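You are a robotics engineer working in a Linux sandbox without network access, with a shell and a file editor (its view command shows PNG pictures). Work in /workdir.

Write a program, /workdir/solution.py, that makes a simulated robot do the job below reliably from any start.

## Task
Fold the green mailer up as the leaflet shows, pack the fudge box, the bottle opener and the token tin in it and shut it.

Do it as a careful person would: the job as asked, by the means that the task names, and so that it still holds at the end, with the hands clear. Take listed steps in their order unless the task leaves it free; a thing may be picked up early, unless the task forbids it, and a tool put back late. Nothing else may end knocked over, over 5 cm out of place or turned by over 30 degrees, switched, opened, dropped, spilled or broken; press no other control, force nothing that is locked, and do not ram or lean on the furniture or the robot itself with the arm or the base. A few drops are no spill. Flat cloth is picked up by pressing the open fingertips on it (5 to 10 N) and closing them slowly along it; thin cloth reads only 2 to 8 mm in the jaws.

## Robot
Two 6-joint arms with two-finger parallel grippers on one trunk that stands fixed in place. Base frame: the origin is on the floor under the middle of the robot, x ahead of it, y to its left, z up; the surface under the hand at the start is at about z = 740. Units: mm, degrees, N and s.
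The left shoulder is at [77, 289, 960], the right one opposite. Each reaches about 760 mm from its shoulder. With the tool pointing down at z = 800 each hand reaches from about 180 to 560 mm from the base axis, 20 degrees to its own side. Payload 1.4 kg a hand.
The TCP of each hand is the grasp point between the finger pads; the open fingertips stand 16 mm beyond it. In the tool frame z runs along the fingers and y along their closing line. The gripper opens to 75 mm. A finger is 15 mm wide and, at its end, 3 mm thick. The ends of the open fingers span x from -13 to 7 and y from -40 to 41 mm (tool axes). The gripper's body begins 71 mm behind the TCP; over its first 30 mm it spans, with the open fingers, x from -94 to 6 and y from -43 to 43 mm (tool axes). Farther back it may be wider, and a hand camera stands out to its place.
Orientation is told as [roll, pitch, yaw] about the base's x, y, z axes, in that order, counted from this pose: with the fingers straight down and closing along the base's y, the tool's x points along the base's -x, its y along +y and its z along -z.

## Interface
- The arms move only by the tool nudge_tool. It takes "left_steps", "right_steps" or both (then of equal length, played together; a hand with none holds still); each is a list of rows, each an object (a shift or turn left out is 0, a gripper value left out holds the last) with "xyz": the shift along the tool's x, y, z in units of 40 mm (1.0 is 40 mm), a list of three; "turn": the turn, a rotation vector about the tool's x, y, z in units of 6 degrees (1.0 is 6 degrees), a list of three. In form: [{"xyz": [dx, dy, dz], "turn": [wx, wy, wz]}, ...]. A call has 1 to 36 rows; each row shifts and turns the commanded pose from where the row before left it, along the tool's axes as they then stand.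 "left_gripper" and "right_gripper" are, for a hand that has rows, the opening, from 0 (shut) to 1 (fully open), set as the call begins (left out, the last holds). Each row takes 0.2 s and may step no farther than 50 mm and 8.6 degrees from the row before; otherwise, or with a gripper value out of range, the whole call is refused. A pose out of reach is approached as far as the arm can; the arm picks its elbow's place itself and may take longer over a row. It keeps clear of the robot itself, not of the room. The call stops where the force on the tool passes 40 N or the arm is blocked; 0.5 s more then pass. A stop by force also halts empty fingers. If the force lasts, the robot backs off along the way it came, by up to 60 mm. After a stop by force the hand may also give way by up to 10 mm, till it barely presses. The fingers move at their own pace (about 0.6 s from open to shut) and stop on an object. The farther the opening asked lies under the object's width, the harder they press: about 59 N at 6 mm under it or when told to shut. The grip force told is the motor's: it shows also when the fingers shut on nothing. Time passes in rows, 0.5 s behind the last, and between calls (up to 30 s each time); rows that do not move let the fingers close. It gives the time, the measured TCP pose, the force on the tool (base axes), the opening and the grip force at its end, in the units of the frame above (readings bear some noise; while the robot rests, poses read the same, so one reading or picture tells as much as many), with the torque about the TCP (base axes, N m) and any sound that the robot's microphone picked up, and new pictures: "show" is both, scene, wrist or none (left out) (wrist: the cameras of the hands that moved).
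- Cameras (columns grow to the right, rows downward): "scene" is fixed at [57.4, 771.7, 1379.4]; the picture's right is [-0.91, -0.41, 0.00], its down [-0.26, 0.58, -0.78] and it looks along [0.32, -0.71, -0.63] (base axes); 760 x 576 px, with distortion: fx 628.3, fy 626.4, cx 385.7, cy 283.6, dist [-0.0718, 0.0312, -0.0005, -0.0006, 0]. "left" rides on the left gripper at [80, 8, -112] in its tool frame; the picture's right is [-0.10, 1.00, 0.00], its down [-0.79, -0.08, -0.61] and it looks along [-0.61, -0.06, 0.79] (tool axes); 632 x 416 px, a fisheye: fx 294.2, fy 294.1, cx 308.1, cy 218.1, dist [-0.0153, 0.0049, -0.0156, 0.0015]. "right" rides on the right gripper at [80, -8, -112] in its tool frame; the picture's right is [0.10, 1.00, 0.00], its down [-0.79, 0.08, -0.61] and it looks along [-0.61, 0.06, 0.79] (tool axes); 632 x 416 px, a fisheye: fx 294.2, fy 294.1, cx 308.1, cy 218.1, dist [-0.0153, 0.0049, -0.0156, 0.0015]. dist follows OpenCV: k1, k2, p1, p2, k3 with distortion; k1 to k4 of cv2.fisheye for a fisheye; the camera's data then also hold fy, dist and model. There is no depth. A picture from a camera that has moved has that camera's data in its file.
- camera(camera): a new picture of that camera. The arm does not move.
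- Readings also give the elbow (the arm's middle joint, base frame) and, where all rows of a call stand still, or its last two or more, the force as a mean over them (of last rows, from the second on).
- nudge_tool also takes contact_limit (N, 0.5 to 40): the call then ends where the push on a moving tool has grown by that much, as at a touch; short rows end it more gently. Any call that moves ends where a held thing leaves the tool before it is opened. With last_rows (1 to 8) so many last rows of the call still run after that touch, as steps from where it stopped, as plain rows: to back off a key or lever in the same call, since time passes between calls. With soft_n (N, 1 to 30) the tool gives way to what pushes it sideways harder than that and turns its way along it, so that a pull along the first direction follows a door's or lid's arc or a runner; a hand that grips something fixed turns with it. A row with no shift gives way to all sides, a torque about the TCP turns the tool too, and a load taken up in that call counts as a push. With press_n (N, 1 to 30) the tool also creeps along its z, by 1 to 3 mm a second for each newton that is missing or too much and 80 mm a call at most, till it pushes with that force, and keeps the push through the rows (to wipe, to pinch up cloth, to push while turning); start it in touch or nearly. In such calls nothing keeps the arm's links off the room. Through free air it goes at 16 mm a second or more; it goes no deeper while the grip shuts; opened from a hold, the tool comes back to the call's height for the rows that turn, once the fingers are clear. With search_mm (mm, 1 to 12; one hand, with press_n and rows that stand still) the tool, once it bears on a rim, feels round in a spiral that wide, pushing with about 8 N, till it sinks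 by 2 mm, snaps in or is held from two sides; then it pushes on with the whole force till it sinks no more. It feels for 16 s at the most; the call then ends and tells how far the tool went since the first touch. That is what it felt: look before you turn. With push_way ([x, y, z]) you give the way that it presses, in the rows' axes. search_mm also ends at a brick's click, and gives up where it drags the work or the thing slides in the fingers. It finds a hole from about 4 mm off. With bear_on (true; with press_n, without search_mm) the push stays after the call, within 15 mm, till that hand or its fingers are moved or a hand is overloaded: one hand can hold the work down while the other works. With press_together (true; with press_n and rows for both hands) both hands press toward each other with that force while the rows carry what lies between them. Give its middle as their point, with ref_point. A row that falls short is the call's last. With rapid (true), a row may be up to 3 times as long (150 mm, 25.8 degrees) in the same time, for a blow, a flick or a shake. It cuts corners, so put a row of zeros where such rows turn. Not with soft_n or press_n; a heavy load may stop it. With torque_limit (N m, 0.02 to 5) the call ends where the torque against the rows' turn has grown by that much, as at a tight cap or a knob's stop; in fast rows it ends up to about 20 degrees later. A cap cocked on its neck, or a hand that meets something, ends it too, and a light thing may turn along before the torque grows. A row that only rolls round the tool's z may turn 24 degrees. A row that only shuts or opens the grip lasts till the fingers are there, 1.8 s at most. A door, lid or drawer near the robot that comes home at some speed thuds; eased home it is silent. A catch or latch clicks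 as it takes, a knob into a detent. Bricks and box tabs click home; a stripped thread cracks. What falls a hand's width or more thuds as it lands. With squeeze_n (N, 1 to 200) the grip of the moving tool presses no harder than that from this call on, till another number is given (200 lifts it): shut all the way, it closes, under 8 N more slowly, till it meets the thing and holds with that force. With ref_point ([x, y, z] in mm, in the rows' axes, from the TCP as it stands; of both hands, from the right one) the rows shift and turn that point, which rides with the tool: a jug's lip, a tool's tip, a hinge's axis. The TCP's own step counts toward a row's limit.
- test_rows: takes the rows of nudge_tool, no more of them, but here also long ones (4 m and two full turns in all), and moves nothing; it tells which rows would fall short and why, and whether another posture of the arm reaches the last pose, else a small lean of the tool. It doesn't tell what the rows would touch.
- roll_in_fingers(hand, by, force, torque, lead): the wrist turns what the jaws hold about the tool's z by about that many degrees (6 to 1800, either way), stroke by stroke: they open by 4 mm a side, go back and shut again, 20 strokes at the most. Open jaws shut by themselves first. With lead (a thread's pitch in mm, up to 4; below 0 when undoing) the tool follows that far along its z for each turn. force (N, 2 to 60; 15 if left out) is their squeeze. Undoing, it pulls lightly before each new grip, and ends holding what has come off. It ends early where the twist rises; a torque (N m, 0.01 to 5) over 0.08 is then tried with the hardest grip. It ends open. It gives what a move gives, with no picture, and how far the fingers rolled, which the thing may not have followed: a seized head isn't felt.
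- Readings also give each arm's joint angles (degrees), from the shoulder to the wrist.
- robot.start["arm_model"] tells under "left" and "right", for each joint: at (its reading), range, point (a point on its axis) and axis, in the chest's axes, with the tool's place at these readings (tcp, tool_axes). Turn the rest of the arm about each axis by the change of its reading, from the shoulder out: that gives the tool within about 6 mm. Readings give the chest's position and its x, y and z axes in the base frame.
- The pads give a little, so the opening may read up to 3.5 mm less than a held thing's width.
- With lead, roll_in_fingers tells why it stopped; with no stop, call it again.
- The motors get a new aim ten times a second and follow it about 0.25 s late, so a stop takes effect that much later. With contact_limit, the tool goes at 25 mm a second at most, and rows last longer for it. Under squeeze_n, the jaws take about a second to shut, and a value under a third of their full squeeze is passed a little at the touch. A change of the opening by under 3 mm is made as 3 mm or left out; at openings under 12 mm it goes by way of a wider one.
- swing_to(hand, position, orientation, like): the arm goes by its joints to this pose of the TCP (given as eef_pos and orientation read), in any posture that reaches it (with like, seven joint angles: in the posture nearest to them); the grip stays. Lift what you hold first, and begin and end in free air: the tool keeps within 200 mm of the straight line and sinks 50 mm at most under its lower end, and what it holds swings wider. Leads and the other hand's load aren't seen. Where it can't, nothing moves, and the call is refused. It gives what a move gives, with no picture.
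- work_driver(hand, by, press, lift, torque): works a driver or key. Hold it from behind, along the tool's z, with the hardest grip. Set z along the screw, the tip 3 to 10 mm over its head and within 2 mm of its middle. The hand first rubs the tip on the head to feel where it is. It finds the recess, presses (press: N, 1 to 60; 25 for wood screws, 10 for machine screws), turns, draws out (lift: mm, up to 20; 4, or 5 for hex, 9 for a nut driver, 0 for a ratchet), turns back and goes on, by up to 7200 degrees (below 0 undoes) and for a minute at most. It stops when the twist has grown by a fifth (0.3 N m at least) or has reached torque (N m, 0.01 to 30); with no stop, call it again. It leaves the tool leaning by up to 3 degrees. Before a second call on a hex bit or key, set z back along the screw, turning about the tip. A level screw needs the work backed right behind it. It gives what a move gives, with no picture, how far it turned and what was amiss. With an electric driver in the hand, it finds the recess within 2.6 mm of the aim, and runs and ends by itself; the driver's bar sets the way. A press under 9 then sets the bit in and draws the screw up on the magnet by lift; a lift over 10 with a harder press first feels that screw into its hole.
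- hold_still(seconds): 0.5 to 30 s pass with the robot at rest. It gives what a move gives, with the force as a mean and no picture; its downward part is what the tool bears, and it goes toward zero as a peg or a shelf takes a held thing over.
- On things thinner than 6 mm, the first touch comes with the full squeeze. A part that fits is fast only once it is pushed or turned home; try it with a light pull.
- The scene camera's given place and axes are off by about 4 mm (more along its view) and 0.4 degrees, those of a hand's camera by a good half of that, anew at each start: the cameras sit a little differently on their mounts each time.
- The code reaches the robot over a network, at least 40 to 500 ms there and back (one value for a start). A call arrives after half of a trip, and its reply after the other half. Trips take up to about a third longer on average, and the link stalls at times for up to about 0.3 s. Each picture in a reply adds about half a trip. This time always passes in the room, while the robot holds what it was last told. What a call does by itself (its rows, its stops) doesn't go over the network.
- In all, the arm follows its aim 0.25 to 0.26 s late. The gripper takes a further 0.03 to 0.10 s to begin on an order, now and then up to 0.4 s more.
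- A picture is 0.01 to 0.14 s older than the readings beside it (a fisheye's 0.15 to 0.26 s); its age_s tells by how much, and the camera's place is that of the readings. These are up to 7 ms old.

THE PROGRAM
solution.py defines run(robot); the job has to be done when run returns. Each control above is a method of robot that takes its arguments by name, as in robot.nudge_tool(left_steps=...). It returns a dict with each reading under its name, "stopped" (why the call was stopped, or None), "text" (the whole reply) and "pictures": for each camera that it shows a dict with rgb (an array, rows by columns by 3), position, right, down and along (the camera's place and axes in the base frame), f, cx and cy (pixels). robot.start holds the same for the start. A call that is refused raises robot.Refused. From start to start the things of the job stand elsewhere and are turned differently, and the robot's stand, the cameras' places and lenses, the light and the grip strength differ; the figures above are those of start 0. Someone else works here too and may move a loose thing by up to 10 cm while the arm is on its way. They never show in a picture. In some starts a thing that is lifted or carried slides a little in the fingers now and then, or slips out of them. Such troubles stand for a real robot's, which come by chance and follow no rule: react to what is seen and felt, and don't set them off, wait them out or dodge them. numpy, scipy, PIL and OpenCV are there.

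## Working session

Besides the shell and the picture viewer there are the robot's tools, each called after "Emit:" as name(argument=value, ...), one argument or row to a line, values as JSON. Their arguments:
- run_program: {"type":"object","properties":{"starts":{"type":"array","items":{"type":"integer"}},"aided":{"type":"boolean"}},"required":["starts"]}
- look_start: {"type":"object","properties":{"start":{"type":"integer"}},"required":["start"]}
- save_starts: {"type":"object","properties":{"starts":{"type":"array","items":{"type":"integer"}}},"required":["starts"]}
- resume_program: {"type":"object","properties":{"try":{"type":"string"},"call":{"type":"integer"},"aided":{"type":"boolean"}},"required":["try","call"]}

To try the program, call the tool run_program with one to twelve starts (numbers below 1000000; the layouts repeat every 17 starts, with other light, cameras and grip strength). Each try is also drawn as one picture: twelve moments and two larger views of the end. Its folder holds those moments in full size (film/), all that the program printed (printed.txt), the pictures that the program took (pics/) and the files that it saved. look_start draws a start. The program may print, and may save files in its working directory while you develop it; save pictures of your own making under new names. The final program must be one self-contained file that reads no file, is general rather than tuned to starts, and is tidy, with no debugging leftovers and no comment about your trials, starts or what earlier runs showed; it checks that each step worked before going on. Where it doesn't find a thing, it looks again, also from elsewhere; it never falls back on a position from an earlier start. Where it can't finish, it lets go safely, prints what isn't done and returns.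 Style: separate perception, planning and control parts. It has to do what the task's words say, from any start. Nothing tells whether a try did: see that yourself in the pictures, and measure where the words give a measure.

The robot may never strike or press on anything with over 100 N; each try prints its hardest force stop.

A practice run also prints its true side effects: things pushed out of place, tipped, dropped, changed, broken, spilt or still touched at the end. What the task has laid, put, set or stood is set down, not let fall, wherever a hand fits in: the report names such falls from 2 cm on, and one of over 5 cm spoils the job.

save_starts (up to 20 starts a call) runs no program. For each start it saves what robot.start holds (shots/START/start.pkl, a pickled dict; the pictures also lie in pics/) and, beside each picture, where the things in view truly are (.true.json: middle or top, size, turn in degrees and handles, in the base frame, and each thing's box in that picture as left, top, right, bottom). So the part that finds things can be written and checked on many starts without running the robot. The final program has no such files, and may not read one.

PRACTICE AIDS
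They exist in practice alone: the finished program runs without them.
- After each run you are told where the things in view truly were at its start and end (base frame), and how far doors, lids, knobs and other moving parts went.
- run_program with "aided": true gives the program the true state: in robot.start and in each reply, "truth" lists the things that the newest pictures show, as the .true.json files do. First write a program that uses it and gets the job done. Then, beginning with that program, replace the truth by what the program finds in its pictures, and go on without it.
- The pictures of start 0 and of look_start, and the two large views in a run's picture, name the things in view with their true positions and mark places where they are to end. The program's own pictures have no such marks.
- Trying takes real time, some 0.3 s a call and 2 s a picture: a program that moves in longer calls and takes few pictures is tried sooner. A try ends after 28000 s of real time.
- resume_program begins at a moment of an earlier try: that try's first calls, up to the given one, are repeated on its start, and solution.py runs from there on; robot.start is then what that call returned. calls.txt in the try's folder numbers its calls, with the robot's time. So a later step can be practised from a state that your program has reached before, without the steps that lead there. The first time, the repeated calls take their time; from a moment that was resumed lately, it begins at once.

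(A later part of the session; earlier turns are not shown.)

```bash
cd /workdir; ls; wc -l src/* x/*; cat mk
```

```text
cam.py
col0.py
col1.py
col2.py
col3.py
col4.py
dry.py
fit0.pkl
fit0.py
fit1.py
fit2.py
fit3.py
fit4.py
hull.py
last
lg
lg2
lib0.py
mk
mont.py
pics
plan.py
runs
shots
solution.py
src
src_047
start0
t1.py
t2.py
top.py
x
    82 src/a_geom.py
    74 src/b_kin.py
    74 src/c_cam.py
    84 src/d_mailer.py
    36 src/d_things.py
    38 src/e_see.py
   275 src/f_ctl.py
    53 src/f_plan.py
   578 src/g_job.py
    13 x/base.py
    61 x/cal.py
    16 x/dbg.py
    61 x/dev.py
    35 x/e1.py
    40 x/e10.py
    28 x/e11.py
    19 x/e12.py
    26 x/e2.py
    15 x/e3.py
    37 x/e4.py
    30 x/e5.py
    49 x/e6.py
    21 x/e7.py
    32 x/e8.py
    30 x/e9.py
    30 x/kin.py
    20 x/s1.py
  1857 total
#!/usr/bin/env python3
"""./mk RUN[:mark] FIRST LAST [noaid]: RUN = run number, 'cal' or '-'"""
import sys,glob,os,pickle,subprocess
os.chdir('/workdir');run,first,last=sys.argv[1:4];aid='noaid' not in sys.argv;frm=None;start=16
if run=='cal': frm='cal';print('resume 005_start16 call 35')
elif run[0]=='-': start=int(run[1:] or 16)
else:
    run,_,m=run.partition(':');d=glob.glob(f'/workdir/runs/{int(run):03d}_*')[0];start=int(d.split('start')[1])
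    frm=f"{d}/{(m or first).replace(' ','_')}.pkl"
    if not os.path.exists(frm): frm=d+'/end.pkl'
    t=pickle.load(open(frm,'rb'))['t'];C=[l.split() for l in open(d+'/calls.txt') if l.split() and l.split()[0].isdigit()]
    c=min(C,key=lambda c:abs(float(c[1])-t));print('resume',os.path.basename(d),'call',c[0],'t',t,c[1],os.path.basename(frm))
src=''.join(open(f).read() for f in sorted(glob.glob('src/[a-y]_*.py')))
open('/tmp/lib.py','w').write(src)
open('solution.py','w').write(src+open('x/dbg.py').read()+open('x/cal.py').read()+f'FROM={frm!r};FIRST={first!r};LAST={last!r};AID={aid}\n'+open('x/dev.py').read())
if 'nodry' not in sys.argv: print(subprocess.run(['python3','dry.py',str(start%17)],capture_output=True,text=True,stdin=subprocess.DEVNULL,).stdout[-4500:])
```

```bash
cd /workdir; cat src/a_geom.py src/b_kin.py src/c_cam.py
```

```text
import numpy as np
import cv2
from scipy import ndimage, optimize, spatial
from scipy.spatial.transform import Rotation

# ======================================================================
# Geometry: poses are 4 x 4 matrices, lengths in mm, angles in degrees
# ======================================================================

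DOWN = np.diag([-1.0, 1.0, -1.0])
TABLE_Z = 740.0


def rot(vector):
    """Rotation matrices from rotation vectors."""
    v = np.radians(np.asarray(vector, float))
    return Rotation.from_rotvec(v.reshape(-1, 3)).as_matrix().reshape(v.shape[:-1] + (3, 3))


def unrot(matrix):
    """Rotation vectors from rotation matrices."""
    m = np.asarray(matrix)[..., :3, :3]
    return np.degrees(Rotation.from_matrix(m.reshape(-1, 3, 3)).as_rotvec()).reshape(m.shape[:-2] + (3,))


def frame(rotation=np.eye(3), origin=(0, 0, 0)):
    rotation, origin = np.asarray(rotation, float), np.asarray(origin, float)
    pose = np.zeros(np.broadcast_shapes(rotation.shape[:-2], origin.shape[:-1]) + (4, 4))
    pose[..., :3, :3], pose[..., :3, 3], pose[..., 3, 3] = rotation, origin, 1
    return pose


def shift(x, y, z):
    return frame(origin=(x, y, z))


def turn_about(point, vector):
    r = rot(vector)
    return frame(r, point - r @ np.asarray(point, float))


def flat_pose(x, y, yaw):
    """A frame that lies on the table."""
    return frame(rot([0, 0, yaw]), (x, y, TABLE_Z))


def yaw_of(pose):
    return np.degrees(np.arctan2(pose[1, 0], pose[0, 0]))


def laid_flat(pose):
    return flat_pose(pose[0, 3], pose[1, 3], yaw_of(pose))


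def wrap(angle, period=360):
    return (angle + period / 2) % period - period / 2


def apply(pose, points):
    return np.asarray(points, float) @ pose[:3, :3].T + pose[:3, 3]


def unit(v):
    v = np.asarray(v, float)
    return v / (np.linalg.norm(v, axis=-1, keepdims=True) + 1e-12)


def gap(a, b):
    """Shift and turn that lead from pose b to pose a."""
    turn = unrot(a[..., :3, :3] @ np.swapaxes(b[..., :3, :3], -1, -2))
    return np.concatenate([a[..., :3, 3] - b[..., :3, 3], turn], -1)


def nudged(pose, step):
    return frame(rot(step[..., 3:]) @ pose[..., :3, :3], pose[..., :3, 3] + step[..., :3])


def blend(a, b, share):
    return nudged(a, np.multiply.outer(share, gap(b, a)))


inv = np.linalg.inv


# ======================================================================
# Arm kinematics, and the model of how the true hand differs from its reading
# ======================================================================

JOINTS = [0, 1, 3, 4, 5, 6]
STIFFNESS = np.radians([80, 80, 80, 40, 10, 10])           # N m per degree
FRICTION_LAG = np.array([0.3, 1.25, 0.9, 0.7, 0.7, 0.55])  # degrees
BACKLASH = 0.14
MIDDLE_POSTURE = np.array([0.0, 40, 90, 50, 90, 0])
# joint zeros (6), base shift and turn (6), tool shift and turn (6), sag of joints 2 to 5 (4)
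ERROR_SPREAD = np.array([1, 1, 1, 4, 1, 1, 15, 15, 8, 1, 1.5, 1, 2, 2, 2, .3, .3, .3, .05, .08, .3, .5])
ERROR_MEAN = np.concatenate([np.zeros(18), [0.03, 0.03, 0.5, 0.8]])


class Chain:
    """Forward and inverse kinematics of one arm; all methods take batches."""

    def __init__(self, model, chest):
        self.at = np.array(model["at"])[JOINTS]
        self.limits = np.array(model["range"])[JOINTS]
        self.points = np.array(model["point"])[JOINTS] + chest
        self.axes = unit(np.array(model["axis"])[JOINTS])
        axes = Rotation.from_matrix(np.array(model["tool_axes"]).T).as_matrix()
        self.tool = frame(axes, np.array(model["tcp"]) + chest)

    def links(self, q):
        """The tool's pose, and a point and the axis of each joint."""
        turns = rot((q - self.at)[..., None] * self.axes)
        moves = frame(turns, self.points - (turns @ self.points[..., None])[..., 0])
        pose, points, axes = frame(origin=np.zeros(q.shape[:-1] + (3,))), [], []
        for i in range(6):
            points.append(pose[..., :3, :3] @ self.points[i] + pose[..., :3, 3])
            axes.append(pose[..., :3, :3] @ self.axes[i])
            pose = pose @ moves[..., i, :, :]
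        return pose @ self.tool, np.stack(points, -2), np.stack(axes, -2)

    def read_pose(self, q):
        return self.links(q)[0]

    def jacobian(self, q, tool_point=(0, 0, 0)):
        """Shift (mm) and turn (degrees) per degree of each joint."""
        pose, points, axes = self.links(q)
        at = pose[..., :3, :3] @ np.asarray(tool_point, float) + pose[..., :3, 3]
        return np.swapaxes(np.concatenate([np.radians(np.cross(axes, at[..., None, :] - points)), axes], -1), -1, -2)

    def weight_torque(self, q):
        pose, points, axes = self.links(q)
        hand = pose[..., :3, :3] @ np.array([-43.0, 0, -110]) + pose[..., :3, 3]
        masses = [(points[..., 1:3, :].mean(-2), 1.3, 1), (points[..., 2:4, :].mean(-2), 1.0, 2),
                  (points[..., 4, :], 0.4, 3), (hand, 1.0, 5)]
        return sum((np.cross(c[..., None, :] - points, [0, 0, -9.81e-3 * kg]) * axes).sum(-1) * (np.arange(6) <= last)
                   for c, kg, last in masses)

    def true_pose(self, q, errors):
        sag = self.weight_torque(q) * np.concatenate([[0], errors[18:22], [0]])
        base = shift(*errors[6:9]) @ turn_about(self.points[0], errors[9:12])
        return base @ self.read_pose(q + errors[:6] + sag) @ frame(rot(errors[15:18]), errors[12:15])

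    def solve(self, poses, q, errors=None):
        """Joint angles for the poses (true ones, given errors), and by how many mm each is missed."""
        q = np.broadcast_to(q, poses.shape[:-2] + (6,)).copy()
        scale = np.array([1, 1, 1, 3, 3, 3.0])
        for _ in range(40):
            miss = gap(poses, self.read_pose(q) if errors is None else self.true_pose(q, errors)) * scale
            if np.abs(miss).max() < 0.03:
                break
            j = self.jacobian(q) * scale[:, None]
            jt = np.swapaxes(j, -1, -2)
            step = np.linalg.solve(jt @ j + 0.01 * np.eye(6), jt @ miss[..., None])[..., 0]
            step /= np.maximum(1, np.abs(step).max(-1, keepdims=True) / 25)
            q = np.clip(q + step, self.limits[:, 0] + 2, self.limits[:, 1] - 2)
        return q, np.linalg.norm(miss, axis=-1)


# ======================================================================
# Perception: cameras
# ======================================================================

class View:
    """A picture with its lens; pose is the camera's frame (right, down, along)."""

    def __init__(self, picture):
        self.rgb = np.asarray(picture["rgb"], np.float32)
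        self.focal = np.array([picture["f"], picture.get("fy", picture["f"])])
        self.centre = np.array([picture["cx"], picture["cy"]])
        self.dist = np.array(picture.get("dist", np.zeros(5)), float)
        self.fisheye = picture.get("model") == "fisheye"
        axes = Rotation.from_matrix(np.array([picture[k] for k in ("right", "down", "along")]).T).as_matrix()
        self.pose = frame(axes, picture["position"])

    def pixels(self, local):
        """Pixels of points given in the camera's frame, and which of them are in the picture."""
        x, y, z = np.moveaxis(local, -1, 0)
        k = self.dist
        if self.fisheye:
            r = np.hypot(x, y) + 1e-9
            a = np.arctan2(r, z)
            s = a * (1 + a**2 * (k[0] + a**2 * (k[1] + a**2 * (k[2] + a**2 * k[3])))) / r
            u, v, seen = x * s, y * s, a < 1.08
        else:
            x, y = x / np.maximum(z, 1), y / np.maximum(z, 1)
            r2 = np.minimum(x * x + y * y, 4)
            s = 1 + r2 * (k[0] + r2 * (k[1] + r2 * k[4]))
            u = x * s + 2 * k[2] * x * y + k[3] * (r2 + 2 * x * x)
            v = y * s + k[2] * (r2 + 2 * y * y) + 2 * k[3] * x * y
            seen = (z > 1) & (r2 < 1.6)
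        uv = np.stack([u, v], -1) * self.focal + self.centre
        size = np.array(self.rgb.shape[1::-1])
        return uv, seen & np.all((uv > 2) & (uv < size - 3), -1)

    def project(self, points, pose=None):
        pose = self.pose if pose is None else pose
        return self.pixels((np.asarray(points, float) - pose[:3, 3]) @ pose[:3, :3])

    def sample(self, uv, image=None):
        uv = uv.astype(np.float32)
        return cv2.remap(self.rgb if image is None else image, uv[..., 0], uv[..., 1], cv2.INTER_LINEAR)


FINGER_CORNERS = np.array([[6.5, -39, 15], [6.5, 39, 15]])


def finger_tips(view, mount):
    """Pixels of the two open fingertips, near where the camera's nominal mount puts them; None if unclear."""
    found = []
    for side in (-1, 1):
        tip, inside = view.project([FINGER_CORNERS[(side + 1) // 2], [-6, side * 39, -14]], mount)[0]
        corner = np.round(tip).astype(int) - 30
        patch = cv2.GaussianBlur(view.rgb[corner[1]:corner[1] + 90, corner[0]:corner[0] + 60], (0, 0), 0.6)
        u, v = np.round(inside).astype(int) - corner
        finger = np.median(patch[v - 3:v + 4, u - 3:u + 4].reshape(-1, 3), 0)
        around = patch[12:18, 18:42].reshape(-1, 3)
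        contrast = np.median(around, 0) - finger
        share = (patch - finger) @ contrast / (contrast @ contrast + 1e-6)
        if np.linalg.norm(contrast) < 20 or share[12:18, 18:42].std() > 0.15:
            return None
        labels = ndimage.label(ndimage.binary_opening(share < 0.5, np.ones((2, 2))))[0]
        rows, cols = np.nonzero((labels == labels[v, u]) & (labels > 0))
        if not len(rows):
            return None
        near = rows < rows.min() + 4
        seen = corner + [cols[near].mean(), rows[near].mean() - 2]
        if np.linalg.norm(seen - tip) > 14:
            return None
        found.append(seen)
    return np.array(found)
```

```bash
cd /workdir; cat src/d_mailer.py src/d_things.py src/e_see.py
```

```text
# ======================================================================
# The mailer: panels as cut from the flat blank. x runs along the long walls, y toward the lid.
# ======================================================================

BOARD = 2.6
LEFT, RIGHT = -1, 1


def mirrored(half):
    return half + [(-x, y) for x, y in half[::-1]]


def blank_panels():
    """name: (parent, a point of the crease, the flat direction away from the crease, outline)."""
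    notch = [(10, -121.8), (7, -114.8), (0.1, -111.8)]
    panels = {
        "base": (None, None, None, mirrored([(98.4, -59), (98.4, 59)])),
        "front": ("base", (0, -59), (0, -1), mirrored(notch[::-1] + [(95, -121.8), (95, -59)])),
        "back": ("base", (0, 59), (0, 1), mirrored([(95, 59), (95, 122)])),
        "lid": ("back", (0, 122), (0, 1), mirrored([(87, 122), (87, 236.7)])),
        "tuck": ("lid", (0, 236.7), (0, 1), mirrored([(82.5, 236.7), (82.2, 274.6), (77, 286.9), (65.1, 294.4)])),
    }
    ear = [(95, 62), (145, 62), (149.5, 66), (149.5, 104.1), (124.4, 118), (95, 119.9)]
    wing = [(87, 124.7), (99.9, 127.3), (112.5, 135.5), (126.3, 150.2), (140.8, 172.9), (140.8, 211.8), (87, 230.8)]
    for s in (LEFT, RIGHT):
        for name, parent, crease, outline in (
                ("front ear", "front", 95, [(x, -y) for x, y in ear]),
                ("back ear", "back", 95, ear),
                ("outer", "base", 98.4, [(98.4, -60.5), (161.3, -60.5), (161.3, 60.5), (98.4, 60.5)]),
                ("top", ("outer", s), 161.3, [(161.3, -56.6), (168.1, -56.3), (168.1, 56.3), (161.3, 56.6)]),
                ("inner", ("top", s), 168.1, [(168.1, -56.3), (228.7, -53.4), (228.7, 53.4), (168.1, 56.3)]),
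                ("wing", "lid", 87, wing)):
            panels[name, s] = (parent, (s * crease, 0), (s, 0), [(s * x, y) for x, y in outline])
    return panels


PANELS = blank_panels()


def panel_poses(angles):
    """Where each panel's flat coordinates lie in the base panel's frame, at these crease angles."""
    poses = {}
    for name, (parent, crease, away, _) in PANELS.items():
        if parent is None:
            poses[name] = np.eye(4)
        else:
            axis = np.array([away[1], -away[0], 0.0])
            poses[name] = poses[parent] @ turn_about(np.array([*crease, BOARD / 2]), axis * angles.get(name, 0))
    return poses


def on_panel(name, angles, point):
    """Where a point of a panel, given in flat coordinates, lies at these crease angles."""
    return apply(panel_poses(angles)[name], point)


def on_blank(points):
    """Which flat points lie on the card."""
    shapes = [np.array(p[3], np.float32) for p in PANELS.values()]
    return np.array([any(cv2.pointPolygonTest(s, (float(x), float(y)), False) >= 0 for s in shapes) for x, y in points])


def blank_rim(step=4.0):
    """Points along the flat blank's outer rim, with their outward normals."""
    points, normals = [], []
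    for *_, outline in PANELS.values():
        corners = np.array(outline, float)
        sense = np.sign(cv2.contourArea(corners.astype(np.float32), True))
        for a, b in zip(corners, np.roll(corners, -1, 0)):
            length = np.linalg.norm(b - a)
            if length > 11:
                along = np.linspace(3, length - 3, max(2, int(length / step)))
                points += list(a + np.outer(along, (b - a) / length))
                normals += [sense * np.array([b[1] - a[1], a[0] - b[0]]) / length] * len(along)
    points, normals = np.array(points), np.array(normals)
    tab = (np.abs(points[:, 0]) > 225) & (np.abs(np.abs(points[:, 1]) - 31) < 13)
    keep = ~on_blank(points + 5 * normals) & ~tab
    return (np.column_stack([points[keep], np.full(keep.sum(), BOARD)]),
            np.column_stack([normals[keep], np.zeros(keep.sum())]))


RIM, RIM_NORMALS = blank_rim()


# ======================================================================
# The things to pack
# ======================================================================

class Item:
    """A flat thing; x runs along it. slot is its place in the box, tilt how it is leant going in."""
    height = 17

    def __init__(self, name, length, width, grip_width, grip_at, slot, tilt):
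        self.name, self.length, self.width, self.grip_width = name, length, width, grip_width
        self.grip_at, self.slot, self.tilt = grip_at, slot, tilt
        self.turns = np.arange(0, 360, 20 if length == width else 180)
        self.pose = self.side = None

    @property
    def radius(self):
        return self.length / 2 + (self.length > self.width) * 5

    def footprint(self):
        along = np.linspace(-1, 1, 5) * (self.length - self.width) / 2
        ring = apply(flat_pose(0, 0, 0), rot(np.outer(np.arange(0, 360, 45), [0, 0, 1])) @ [self.width / 2, 0, 0]) * [1, 1, 0]
        return apply(self.pose, (ring + np.outer(along, [1, 0, 0])[:, None]).reshape(-1, 3))[:, :2]

    def grips(self, pitches):
        """Fingertip poses in the item's frame, leant toward the hand's bulk by these angles."""
        return np.array([frame(rot([0, 0, turn]), (self.grip_at, 0, 0))
                         @ hand([-3, 0, 5.5 + np.sin(np.radians(pitch)) * (13 if pitch > 0 else -7)], 0, (pitch, 0))
                         for turn in self.turns for pitch in pitches])


def things_to_pack():
    return [Item("fudge box", 100, 48, 48, 0, (-28, 23), 15),
            Item("bottle opener", 114, 34, 26, -6, (-20, -22), 0),
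            Item("token tin", 53, 53, 53, 0, (53, 21), 16)]


# ======================================================================
# Perception: the flat blank
# ======================================================================

def rim_edges(view, camera, reach):
    """Where green gives way to the table near each rim point; camera is in the blank's frame."""
    uv, seen = view.project(RIM, camera)
    tangent = unit(view.project(RIM + np.cross(RIM_NORMALS, [0, 0, 1]), camera)[0] - uv)
    normal = tangent[:, ::-1] * [1, -1]
    normal *= np.sign(((view.project(RIM + RIM_NORMALS, camera)[0] - uv) * normal).sum(1))[:, None]
    steps = np.arange(-reach - 4, reach + 4.1, 0.5)
    colour = view.sample(uv[:, None] + steps[:, None] * normal[:, None], cv2.GaussianBlur(view.rgb, (0, 0), 0.7))
    green, red = colour[..., 1] - colour[..., 0], colour[..., 0]
    drop = green[:, 6:-10] - green[:, 10:-6]
    i, k = np.arange(len(RIM)), np.clip(drop.argmax(1), 1, drop.shape[1] - 2)
    a, b, c = drop[i, k - 1], drop[i, k], drop[i, k + 1]
    offset = steps[k + 8] + 0.5 * np.clip(0.5 * (a - c) / (a - 2 * b + c - 1e-6), -1, 1)
    seen &= (green[i, k + 2] > 5) & (green[i, k + 15] < -18) & (red[i, k + 15] > 1.3 * red[i, k + 2])
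    return uv + offset[:, None] * normal, normal, seen


def fit_camera_to_blank(view, camera, reaches=(35, 25, 12, 6, 3, 3)):
    """The camera's pose in the flat blank's frame, from a guess of it; None if too little of the rim fits."""
    step = np.zeros(6)
    for reach in reaches:
        edges, normal, seen = rim_edges(view, nudged(camera, step), reach)
        if seen.sum() < 30:
            return None

        def misfit(s):
            across = ((view.project(RIM[seen], nudged(camera, s))[0] - edges[seen]) * normal[seen]).sum(1)
            return np.concatenate([across, s[:3] / 40, s[3:] / 10])

        fit = optimize.least_squares(misfit, step, loss="cauchy", f_scale=reach / 5, x_scale=[1, 1, 1, .3, .3, .3])
        step = fit.x
    return nudged(camera, step) if (np.abs(fit.fun[:-6]) < 0.7).sum() >= 100 else None
```

```bash
cd /workdir; cat src/f_ctl.py src/f_plan.py
```

```text
# ======================================================================
# Control: the arms, commanded in true room coordinates
# ======================================================================

TIP = np.array([0.0, 0, 16])   # the shut fingertips in the tool's frame
HAND_BALLS = np.array([[-25, 0, -35, 25], [-43, 25, -85, 30], [-43, -25, -85, 30], [-70, 0, -85, 28],
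                       [85, 0, -118, 28], [-43, 0, -166, 45]], float)   # middle and radius, in the tool's frame
STAND = np.array([[0, 0, 835], [163, 440, 20]])                         # middle and half size


class Trouble(Exception):
    """A step did not work."""


class Arm:
    def __init__(self, name, start):
        self.name = name
        self.chain = Chain(start["arm_model"][name], np.array(start["chest position"]))
        self.errors = ERROR_MEAN.copy()
        self.sightings = []
        self.heading = np.zeros(6)
        self.push = np.zeros(6)
        self.lags = np.array([-FRICTION_LAG, FRICTION_LAG])
        self.run_up = np.zeros(6)
        self.take(start)
        self.aim, self.aim_q, self.goal_q = self.reading, self.q, self.q
        self.mount = self.nominal_mount = inv(self.reading) @ View(start["pictures"][name]).pose

    def take(self, reply):
        turn = Rotation.from_euler("xyz", reply[self.name + "_orientation"], degrees=True).as_matrix()
        self.reading = frame(turn @ DOWN, reply[self.name + "_eef_pos"])
        self.q = self.chain.solve(self.reading, np.array(reply[self.name + "_joint angles"])[JOINTS])[0]
        self.force = np.array(reply.get(self.name + "_mean force", reply[self.name + "_wrist_force"]))
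        self.width = reply[self.name + "_gripper_width"]

    @property
    def link_q(self):
        """The links' angles: the motors' angles less the play in the gears."""
        return self.q - BACKLASH * np.clip((self.aim_q - self.q) / FRICTION_LAG, -1, 1)

    @property
    def pose(self):
        """Where the fingertips truly are."""
        return self.chain.true_pose(self.link_q, self.errors) @ shift(*TIP)

    @property
    def goal(self):
        """Where the fingertips were last sent."""
        return self.chain.true_pose(self.goal_q, self.errors) @ shift(*TIP)

    @property
    def camera(self):
        return self.chain.true_pose(self.link_q, self.errors) @ self.mount

    @property
    def load(self):
        """The force that the fingertips exert, from how far the soft joints stay behind their aims."""
        jacobian = self.chain.jacobian(self.q, TIP)[:3] * np.degrees(1e-3)
        behind = self.aim_q - self.q - self.lags.mean(0) - 0.7 * self.heading * FRICTION_LAG
        return np.linalg.lstsq((jacobian / STIFFNESS / FRICTION_LAG).T, behind / FRICTION_LAG, rcond=None)[0]

    def easy_lean(self, points, more=0):
        """The lean toward the shoulder that brings points on the table well within reach."""
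        home = self.chain.points[0, :2] - np.asarray(points)[..., :2]
        return unit(home) * (more + np.maximum(0, np.linalg.norm(home, axis=-1, keepdims=True) - 440) * 0.23)

    def bearing(self, point):
        """The direction from the shoulder to a point."""
        x, y = np.asarray(point)[:2] - self.chain.points[0, :2]
        return np.degrees(np.arctan2(y, x))

    def posture(self, poses):
        """Joint angles for fingertip poses, found from the arm's middle posture, and by how much each is missed."""
        return self.chain.solve(poses @ shift(*-TIP), MIDDLE_POSTURE, self.errors)

    def ease(self, poses, obstacles):
        """How far from joint limits (degrees), the stand and obstacles (mm) the poses are; below 0 they won't do."""
        q, miss = self.posture(poses)
        limits = np.minimum(q - self.chain.limits[:, 0], self.chain.limits[:, 1] - q).min(-1)
        tool = self.chain.read_pose(q)
        balls = (tool[..., None, :3, :3] @ HAND_BALLS[:, :3, None])[..., 0] + tool[..., None, :3, 3]
        stand = (np.linalg.norm(np.maximum(0, np.abs(balls - STAND[0]) - STAND[1]), axis=-1) - HAND_BALLS[:, 3]).min(-1)
        room = (distances(balls, obstacles) - HAND_BALLS[:, 3]).min(-1)
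        return np.minimum.reduce([limits - 5, stand - 30, room - 12]) - 10 * (miss > 1) * miss

    def joints_for(self, poses):
        return self.chain.solve(poses @ shift(*-TIP), self.goal_q, self.errors)

    def plan(self, poses, forces):
        """Joint aims that follow the poses in spite of friction, and push with the forces."""
        q, miss = self.joints_for(poses)
        if miss.max() > 4:
            raise Trouble(f"the {self.name} hand cannot reach {np.round(poses[miss.argmax(), :3, 3])}")
        jacobian = self.chain.jacobian(q, TIP) * np.repeat([np.degrees(1e-3), 1], 3)[:, None]
        push = (jacobian[:, :forces.shape[1]] * forces[..., None]).sum(1) / STIFFNESS
        aims = []
        for row, extra in zip(q, push):
            moved = row - self.goal_q
            self.heading = np.clip(self.heading + moved / 0.15, -1, 1)
            self.run_up = np.where(moved * self.run_up >= 0, self.run_up + moved, moved)
            aims.append(row + self.lead(self.heading) + extra)
            self.goal_q, self.push = row, extra
        return np.array(aims)

    def lead(self, heading):
        """How far the aim has to run ahead of joints that move this way."""
        return self.lags.mean(0) + heading * ((self.lags[1] - self.lags[0]) / 2 + BACKLASH)

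    def learn_lags(self):
        """After a free move, note how far each joint that ran a good way stayed behind its aim."""
        for way, sign in enumerate((-1, 1)):
            lag = sign * np.clip(sign * (self.aim_q - self.q), 0.3 * FRICTION_LAG, 1.7 * FRICTION_LAG)
            self.lags[way] += np.where(sign * self.run_up > 3, 0.25 * (lag - self.lags[way]), 0)

    def correction(self):
        """A joint aim that takes each joint the rest of the way to its goal."""
        miss = self.goal_q - self.link_q
        lag = self.aim_q - self.q
        far = np.abs(miss) > 0.15
        onward = lag * np.sign(miss) > 0.6 * FRICTION_LAG
        aim = np.where(onward, self.aim_q + 0.8 * miss, self.goal_q + self.lead(0.8 * np.sign(miss)))
        self.heading = np.where(far, np.sign(miss), self.heading)
        return np.where(far, aim, self.aim_q)

    def calibrate(self, blanks):
        """Fit the error model to the sightings: (link angles, blank number, camera in the blank's frame)."""
        q = np.array([s[0] for s in self.sightings])
        seen = np.array([blanks[s[1]] @ s[2] for s in self.sightings]) @ inv(self.mount)

        def misfit(errors):
            miss = gap(seen, self.chain.true_pose(q, errors)) / [.7, .7, .7, .15, .15, .15]
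            return np.concatenate([miss.ravel(), (errors - ERROR_MEAN) / ERROR_SPREAD])

        fit = optimize.least_squares(misfit, self.errors, x_scale=ERROR_SPREAD)
        self.errors = fit.x
        return np.abs(fit.fun[:6 * len(q)]).max()


class Rig:
    """Both arms."""

    def __init__(self, robot):
        self.robot = robot
        self.left, self.right = Arm("left", robot.start), Arm("right", robot.start)
        self.arms = [self.left, self.right]
        self.reply = robot.start

    def take(self, reply):
        self.reply = reply
        for arm in self.arms:
            arm.take(reply)

    def send(self, aims, grips=None, **options):
        """Play joint aims, {arm: rows}."""
        count = max(len(a) for a in aims.values())
        tracks = {arm: np.vstack([arm.aim_q, a] + [a[-1:]] * (count - len(a))) for arm, a in aims.items()}
        strides = np.array([gap(p[1:], p[:-1]) for p in (arm.chain.read_pose(t) for arm, t in tracks.items())])
        parts = np.maximum(np.linalg.norm(strides[..., :3], axis=-1) / 45, np.linalg.norm(strides[..., 3:], axis=-1) / 8)
        times = np.concatenate([i + np.arange(1, n + 1) / n for i, n in enumerate(parts.max(0).astype(int) + 1)])
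        while len(times):
            call = dict(options)
            for arm, track in tracks.items():
                q = np.array([np.interp(times[:36], np.arange(count + 1), joint) for joint in track.T]).T
                poses = arm.chain.read_pose(q)
                steps = inv(np.concatenate([[arm.aim], poses[:-1]])) @ poses
                call[arm.name + "_steps"] = [{"xyz": (s[:3, 3] / 40).tolist(), "turn": (unrot(s) / 6).tolist()}
                                             for s in steps]
                if grips and arm in grips:
                    call[arm.name + "_gripper"] = float(np.clip(grips[arm] / 75, 0, 1))
                arm.aim, arm.aim_q = poses[-1], q[-1]
            self.take(self.robot.nudge_tool(**call))
            times = times[36:]
            if self.reply["stopped"] or "short by" in self.reply["text"]:
                log("STOP", self.reply["stopped"], [l for l in self.reply["text"].split("\n") if "short" in l])
                reason = self.reply["stopped"] or "a hand fell short of its pose"
                for arm in tracks:
                    self.anchor(arm)
                raise Trouble(reason)

    def anchor(self, arm):
        """After a stop, give the arm a known aim again: the pose that it is in."""
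        arm.aim, arm.aim_q, arm.goal_q = arm.reading, arm.q, arm.q
        turn = Rotation.from_matrix(arm.aim[:3, :3] @ DOWN).as_euler("xyz", degrees=True)
        try:
            self.take(self.robot.swing_to(hand=arm.name, position=arm.aim[:3, 3].tolist(), orientation=turn.tolist()))
        except self.robot.Refused as e:
            log("refused", e)

    def move(self, paths, speed=150, push=None, grips=None, wait=0, rest=1, **options):
        """Take the fingertips through poses, {arm: poses}, in step with each other. push: {arm: force or forces}."""
        ways = {arm: np.concatenate([[arm.goal], np.reshape(p, (-1, 4, 4))]) for arm, p in paths.items()}
        legs = np.array([gap(w[1:], w[:-1]) for w in ways.values()])
        lengths = np.maximum(np.linalg.norm(legs[..., :3], axis=-1), 4 * np.linalg.norm(legs[..., 3:], axis=-1)).max(0)
        marks = np.concatenate([[0], np.cumsum(lengths + 1e-3)])
        count = int(marks[-1] / (0.2 * speed)) + 1
        at = np.interp(np.arange(1 - wait, count + 1) / count * marks[-1], marks, np.arange(len(marks)))
        leg = np.minimum(at.astype(int), len(lengths) - 1)
        aims = {}
        for (arm, way), steps in zip(ways.items(), legs):
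            poses = nudged(way[leg], steps[leg] * (at - leg)[:, None])
            forces = (np.zeros((len(lengths), 1)) + (push or {}).get(arm, np.zeros(3)))[leg]
            rows = arm.plan(poses, forces)
            aims[arm] = np.vstack([rows] + [rows[-1:]] * rest)
        self.send(aims, grips, **options)
        if rest >= 2 and not push:
            for arm in aims:
                arm.learn_lags()

    def travel(self, goals, speed=220, rest=2, **options):
        """Straight through free air to poses, {arm: pose}, turning the hand the way that its joints allow."""
        paths = {}
        for arm, goal in goals.items():
            paths[arm] = arm.chain.true_pose(np.linspace(arm.goal_q, arm.posture(goal)[0], 7)[1:], arm.errors)
            paths[arm][:, :3, 3] = np.linspace(arm.goal[:3, 3], goal[:3, 3], 7)[1:]
            paths[arm][-1] = goal
        self.move(paths, speed, rest=rest, **options)

    def press(self, forces, first=0.08):
        """Lean on what the fingertips touch, building the forces up gently."""
        shares = [s for s in (0.08, 0.16, 0.3, 0.6, 1, 1) if s >= first]
        self.send({arm: arm.plan(np.array([arm.goal] * len(shares)), np.outer(shares, force))
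                   for arm, force in forces.items()})

    def settle(self, *arms, within=1.2, tries=3):
        """Bring free hands the last millimetres to their goals."""
        for _ in range(tries):
            off = [arm for arm in arms if np.linalg.norm(arm.pose[:3, 3] - arm.goal[:3, 3]) > within]
            if off:
                self.send({arm: np.array([arm.correction()] * 2) for arm in off})

    def grip(self, widths, **options):
        self.send({arm: arm.aim_q[None] for arm in widths}, widths, **options)

    def look(self, arm=None):
        """A new picture from a hand's camera, placed by the error model, or from the scene camera."""
        name = arm.name if arm else "scene"
        reply = self.robot.camera(camera=name)
        view = View(reply["pictures"][name])
        if arm:
            if arm.name + "_eef_pos" in reply:
                self.take(reply)
            view.pose = arm.camera
        self.seen = reply
        return view


def hand(point, yaw=0, lean=(0, 0)):
    """A fingertip pose: fingers down, the hand's bulk toward yaw, then the wrist leant over toward lean (x, y)."""
    return frame(rot(np.asarray(lean, float) @ [[0, 1, 0], [-1, 0, 0]]) @ rot([0, 0, yaw]) @ DOWN, point)


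class Bench:
    """The mailer's frame; with side -1 it is mirrored, so that one plan serves both ends."""

    def __init__(self, box, side=1):
        self.frame = box @ np.diag([side, 1.0, 1, 1])
        self.flip = np.diag([1, side, 1.0, 1])

    def place(self, poses):
        return self.frame @ np.asarray(poses) @ self.flip

    def hand(self, points, yaw, lean=(0, 0)):
        return self.place(hand(points, yaw, lean))

    def vector(self, v):
        return np.asarray(v, float) @ self.frame[:3, :3].T

    def wrench(self, force, lever):
        force = self.vector(force)
        return np.concatenate([force, np.cross(self.vector(lever), force) / 1000])

    def tip(self, arm):
        return apply(inv(self.frame), arm.pose[:3, 3])


# ======================================================================
# Planning
# ======================================================================

def distances(points, others):
    """From each point to the nearest of the others."""
    return spatial.cKDTree(others).query(points)[0]


def panel_edges(box, angles):
    """Points along the edges of the mailer's panels."""
    poses = panel_poses(angles)
    outlines = [apply(box @ poses[name], np.pad(panel[3], ((0, 0), (0, 1)))) for name, panel in PANELS.items()]
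    return np.vstack([np.linspace(o, np.roll(o, 1, 0), 6).reshape(-1, 3) for o in outlines])


def footprint(box, angles, margin=0):
    """Points on the table under the mailer, and up to a margin around it."""
    points = panel_edges(box, angles)[:, :2]
    return np.vstack([points, points + margin * unit(points - box[:2, 3])])


def free_spot(item, arm, table, keep_out, others):
    """The best place for an item: on the open table, handy for the arm, with a clear way to it."""
    home, here = arm.chain.points[0, :2], item.pose[:2, 3]
    spots = np.mgrid[290:541:12, -540:541:12].reshape(2, -1).T.astype(float)
    spots = spots[(spots[:, 1] * home[1] > 0) & (table.room(spots) > item.radius + 10)]
    if not len(spots):
        raise Trouble("there is no free place on the table")
    way = distances(np.linspace(here, spots, 12)[1:], others).min(0)
    worth = (np.minimum(distances(spots, keep_out) - item.radius, 20)
             + np.minimum(distances(spots, others) - item.radius, 35) + 0.5 * np.minimum(way - item.radius, 5)
             - 0.5 * np.maximum(0, np.linalg.norm(spots - home, axis=1) - 420) - 0.3 * np.maximum(0, 330 - spots[:, 0])
             - 0.02 * np.linalg.norm(spots - here, axis=1))
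    return spots[worth.argmax()]


def plan_carry(arm, item, grips, targets, obstacles, bulk=None):
    """The grip and the target pose that suit the arm best, or None; bulk is the way the hand has to face at the target."""
    picks = item.pose @ grips
    at_pick = np.minimum(arm.ease(picks, obstacles), arm.ease(shift(0, 0, 50) @ picks, obstacles))
    places = targets[:, None] @ grips
    usable = np.broadcast_to(at_pick > 0, places.shape[:2]).copy()
    if bulk is not None:
        usable &= -places[..., :3, 0] @ bulk > 0.99
    if not usable.any():
        return None
    target, grip = np.nonzero(usable)
    ease = np.minimum(np.minimum(at_pick[grip], arm.ease(places[usable], obstacles if bulk is None else [[0, 0, 0]])), 25)
    best = (ease - 10 * np.linalg.norm(grips[grip, :2, 2], axis=1) - 0.1 * target).argmax()
    return (grips[grip[best]], targets[target[best]]) if ease[best] > 0 else None
```

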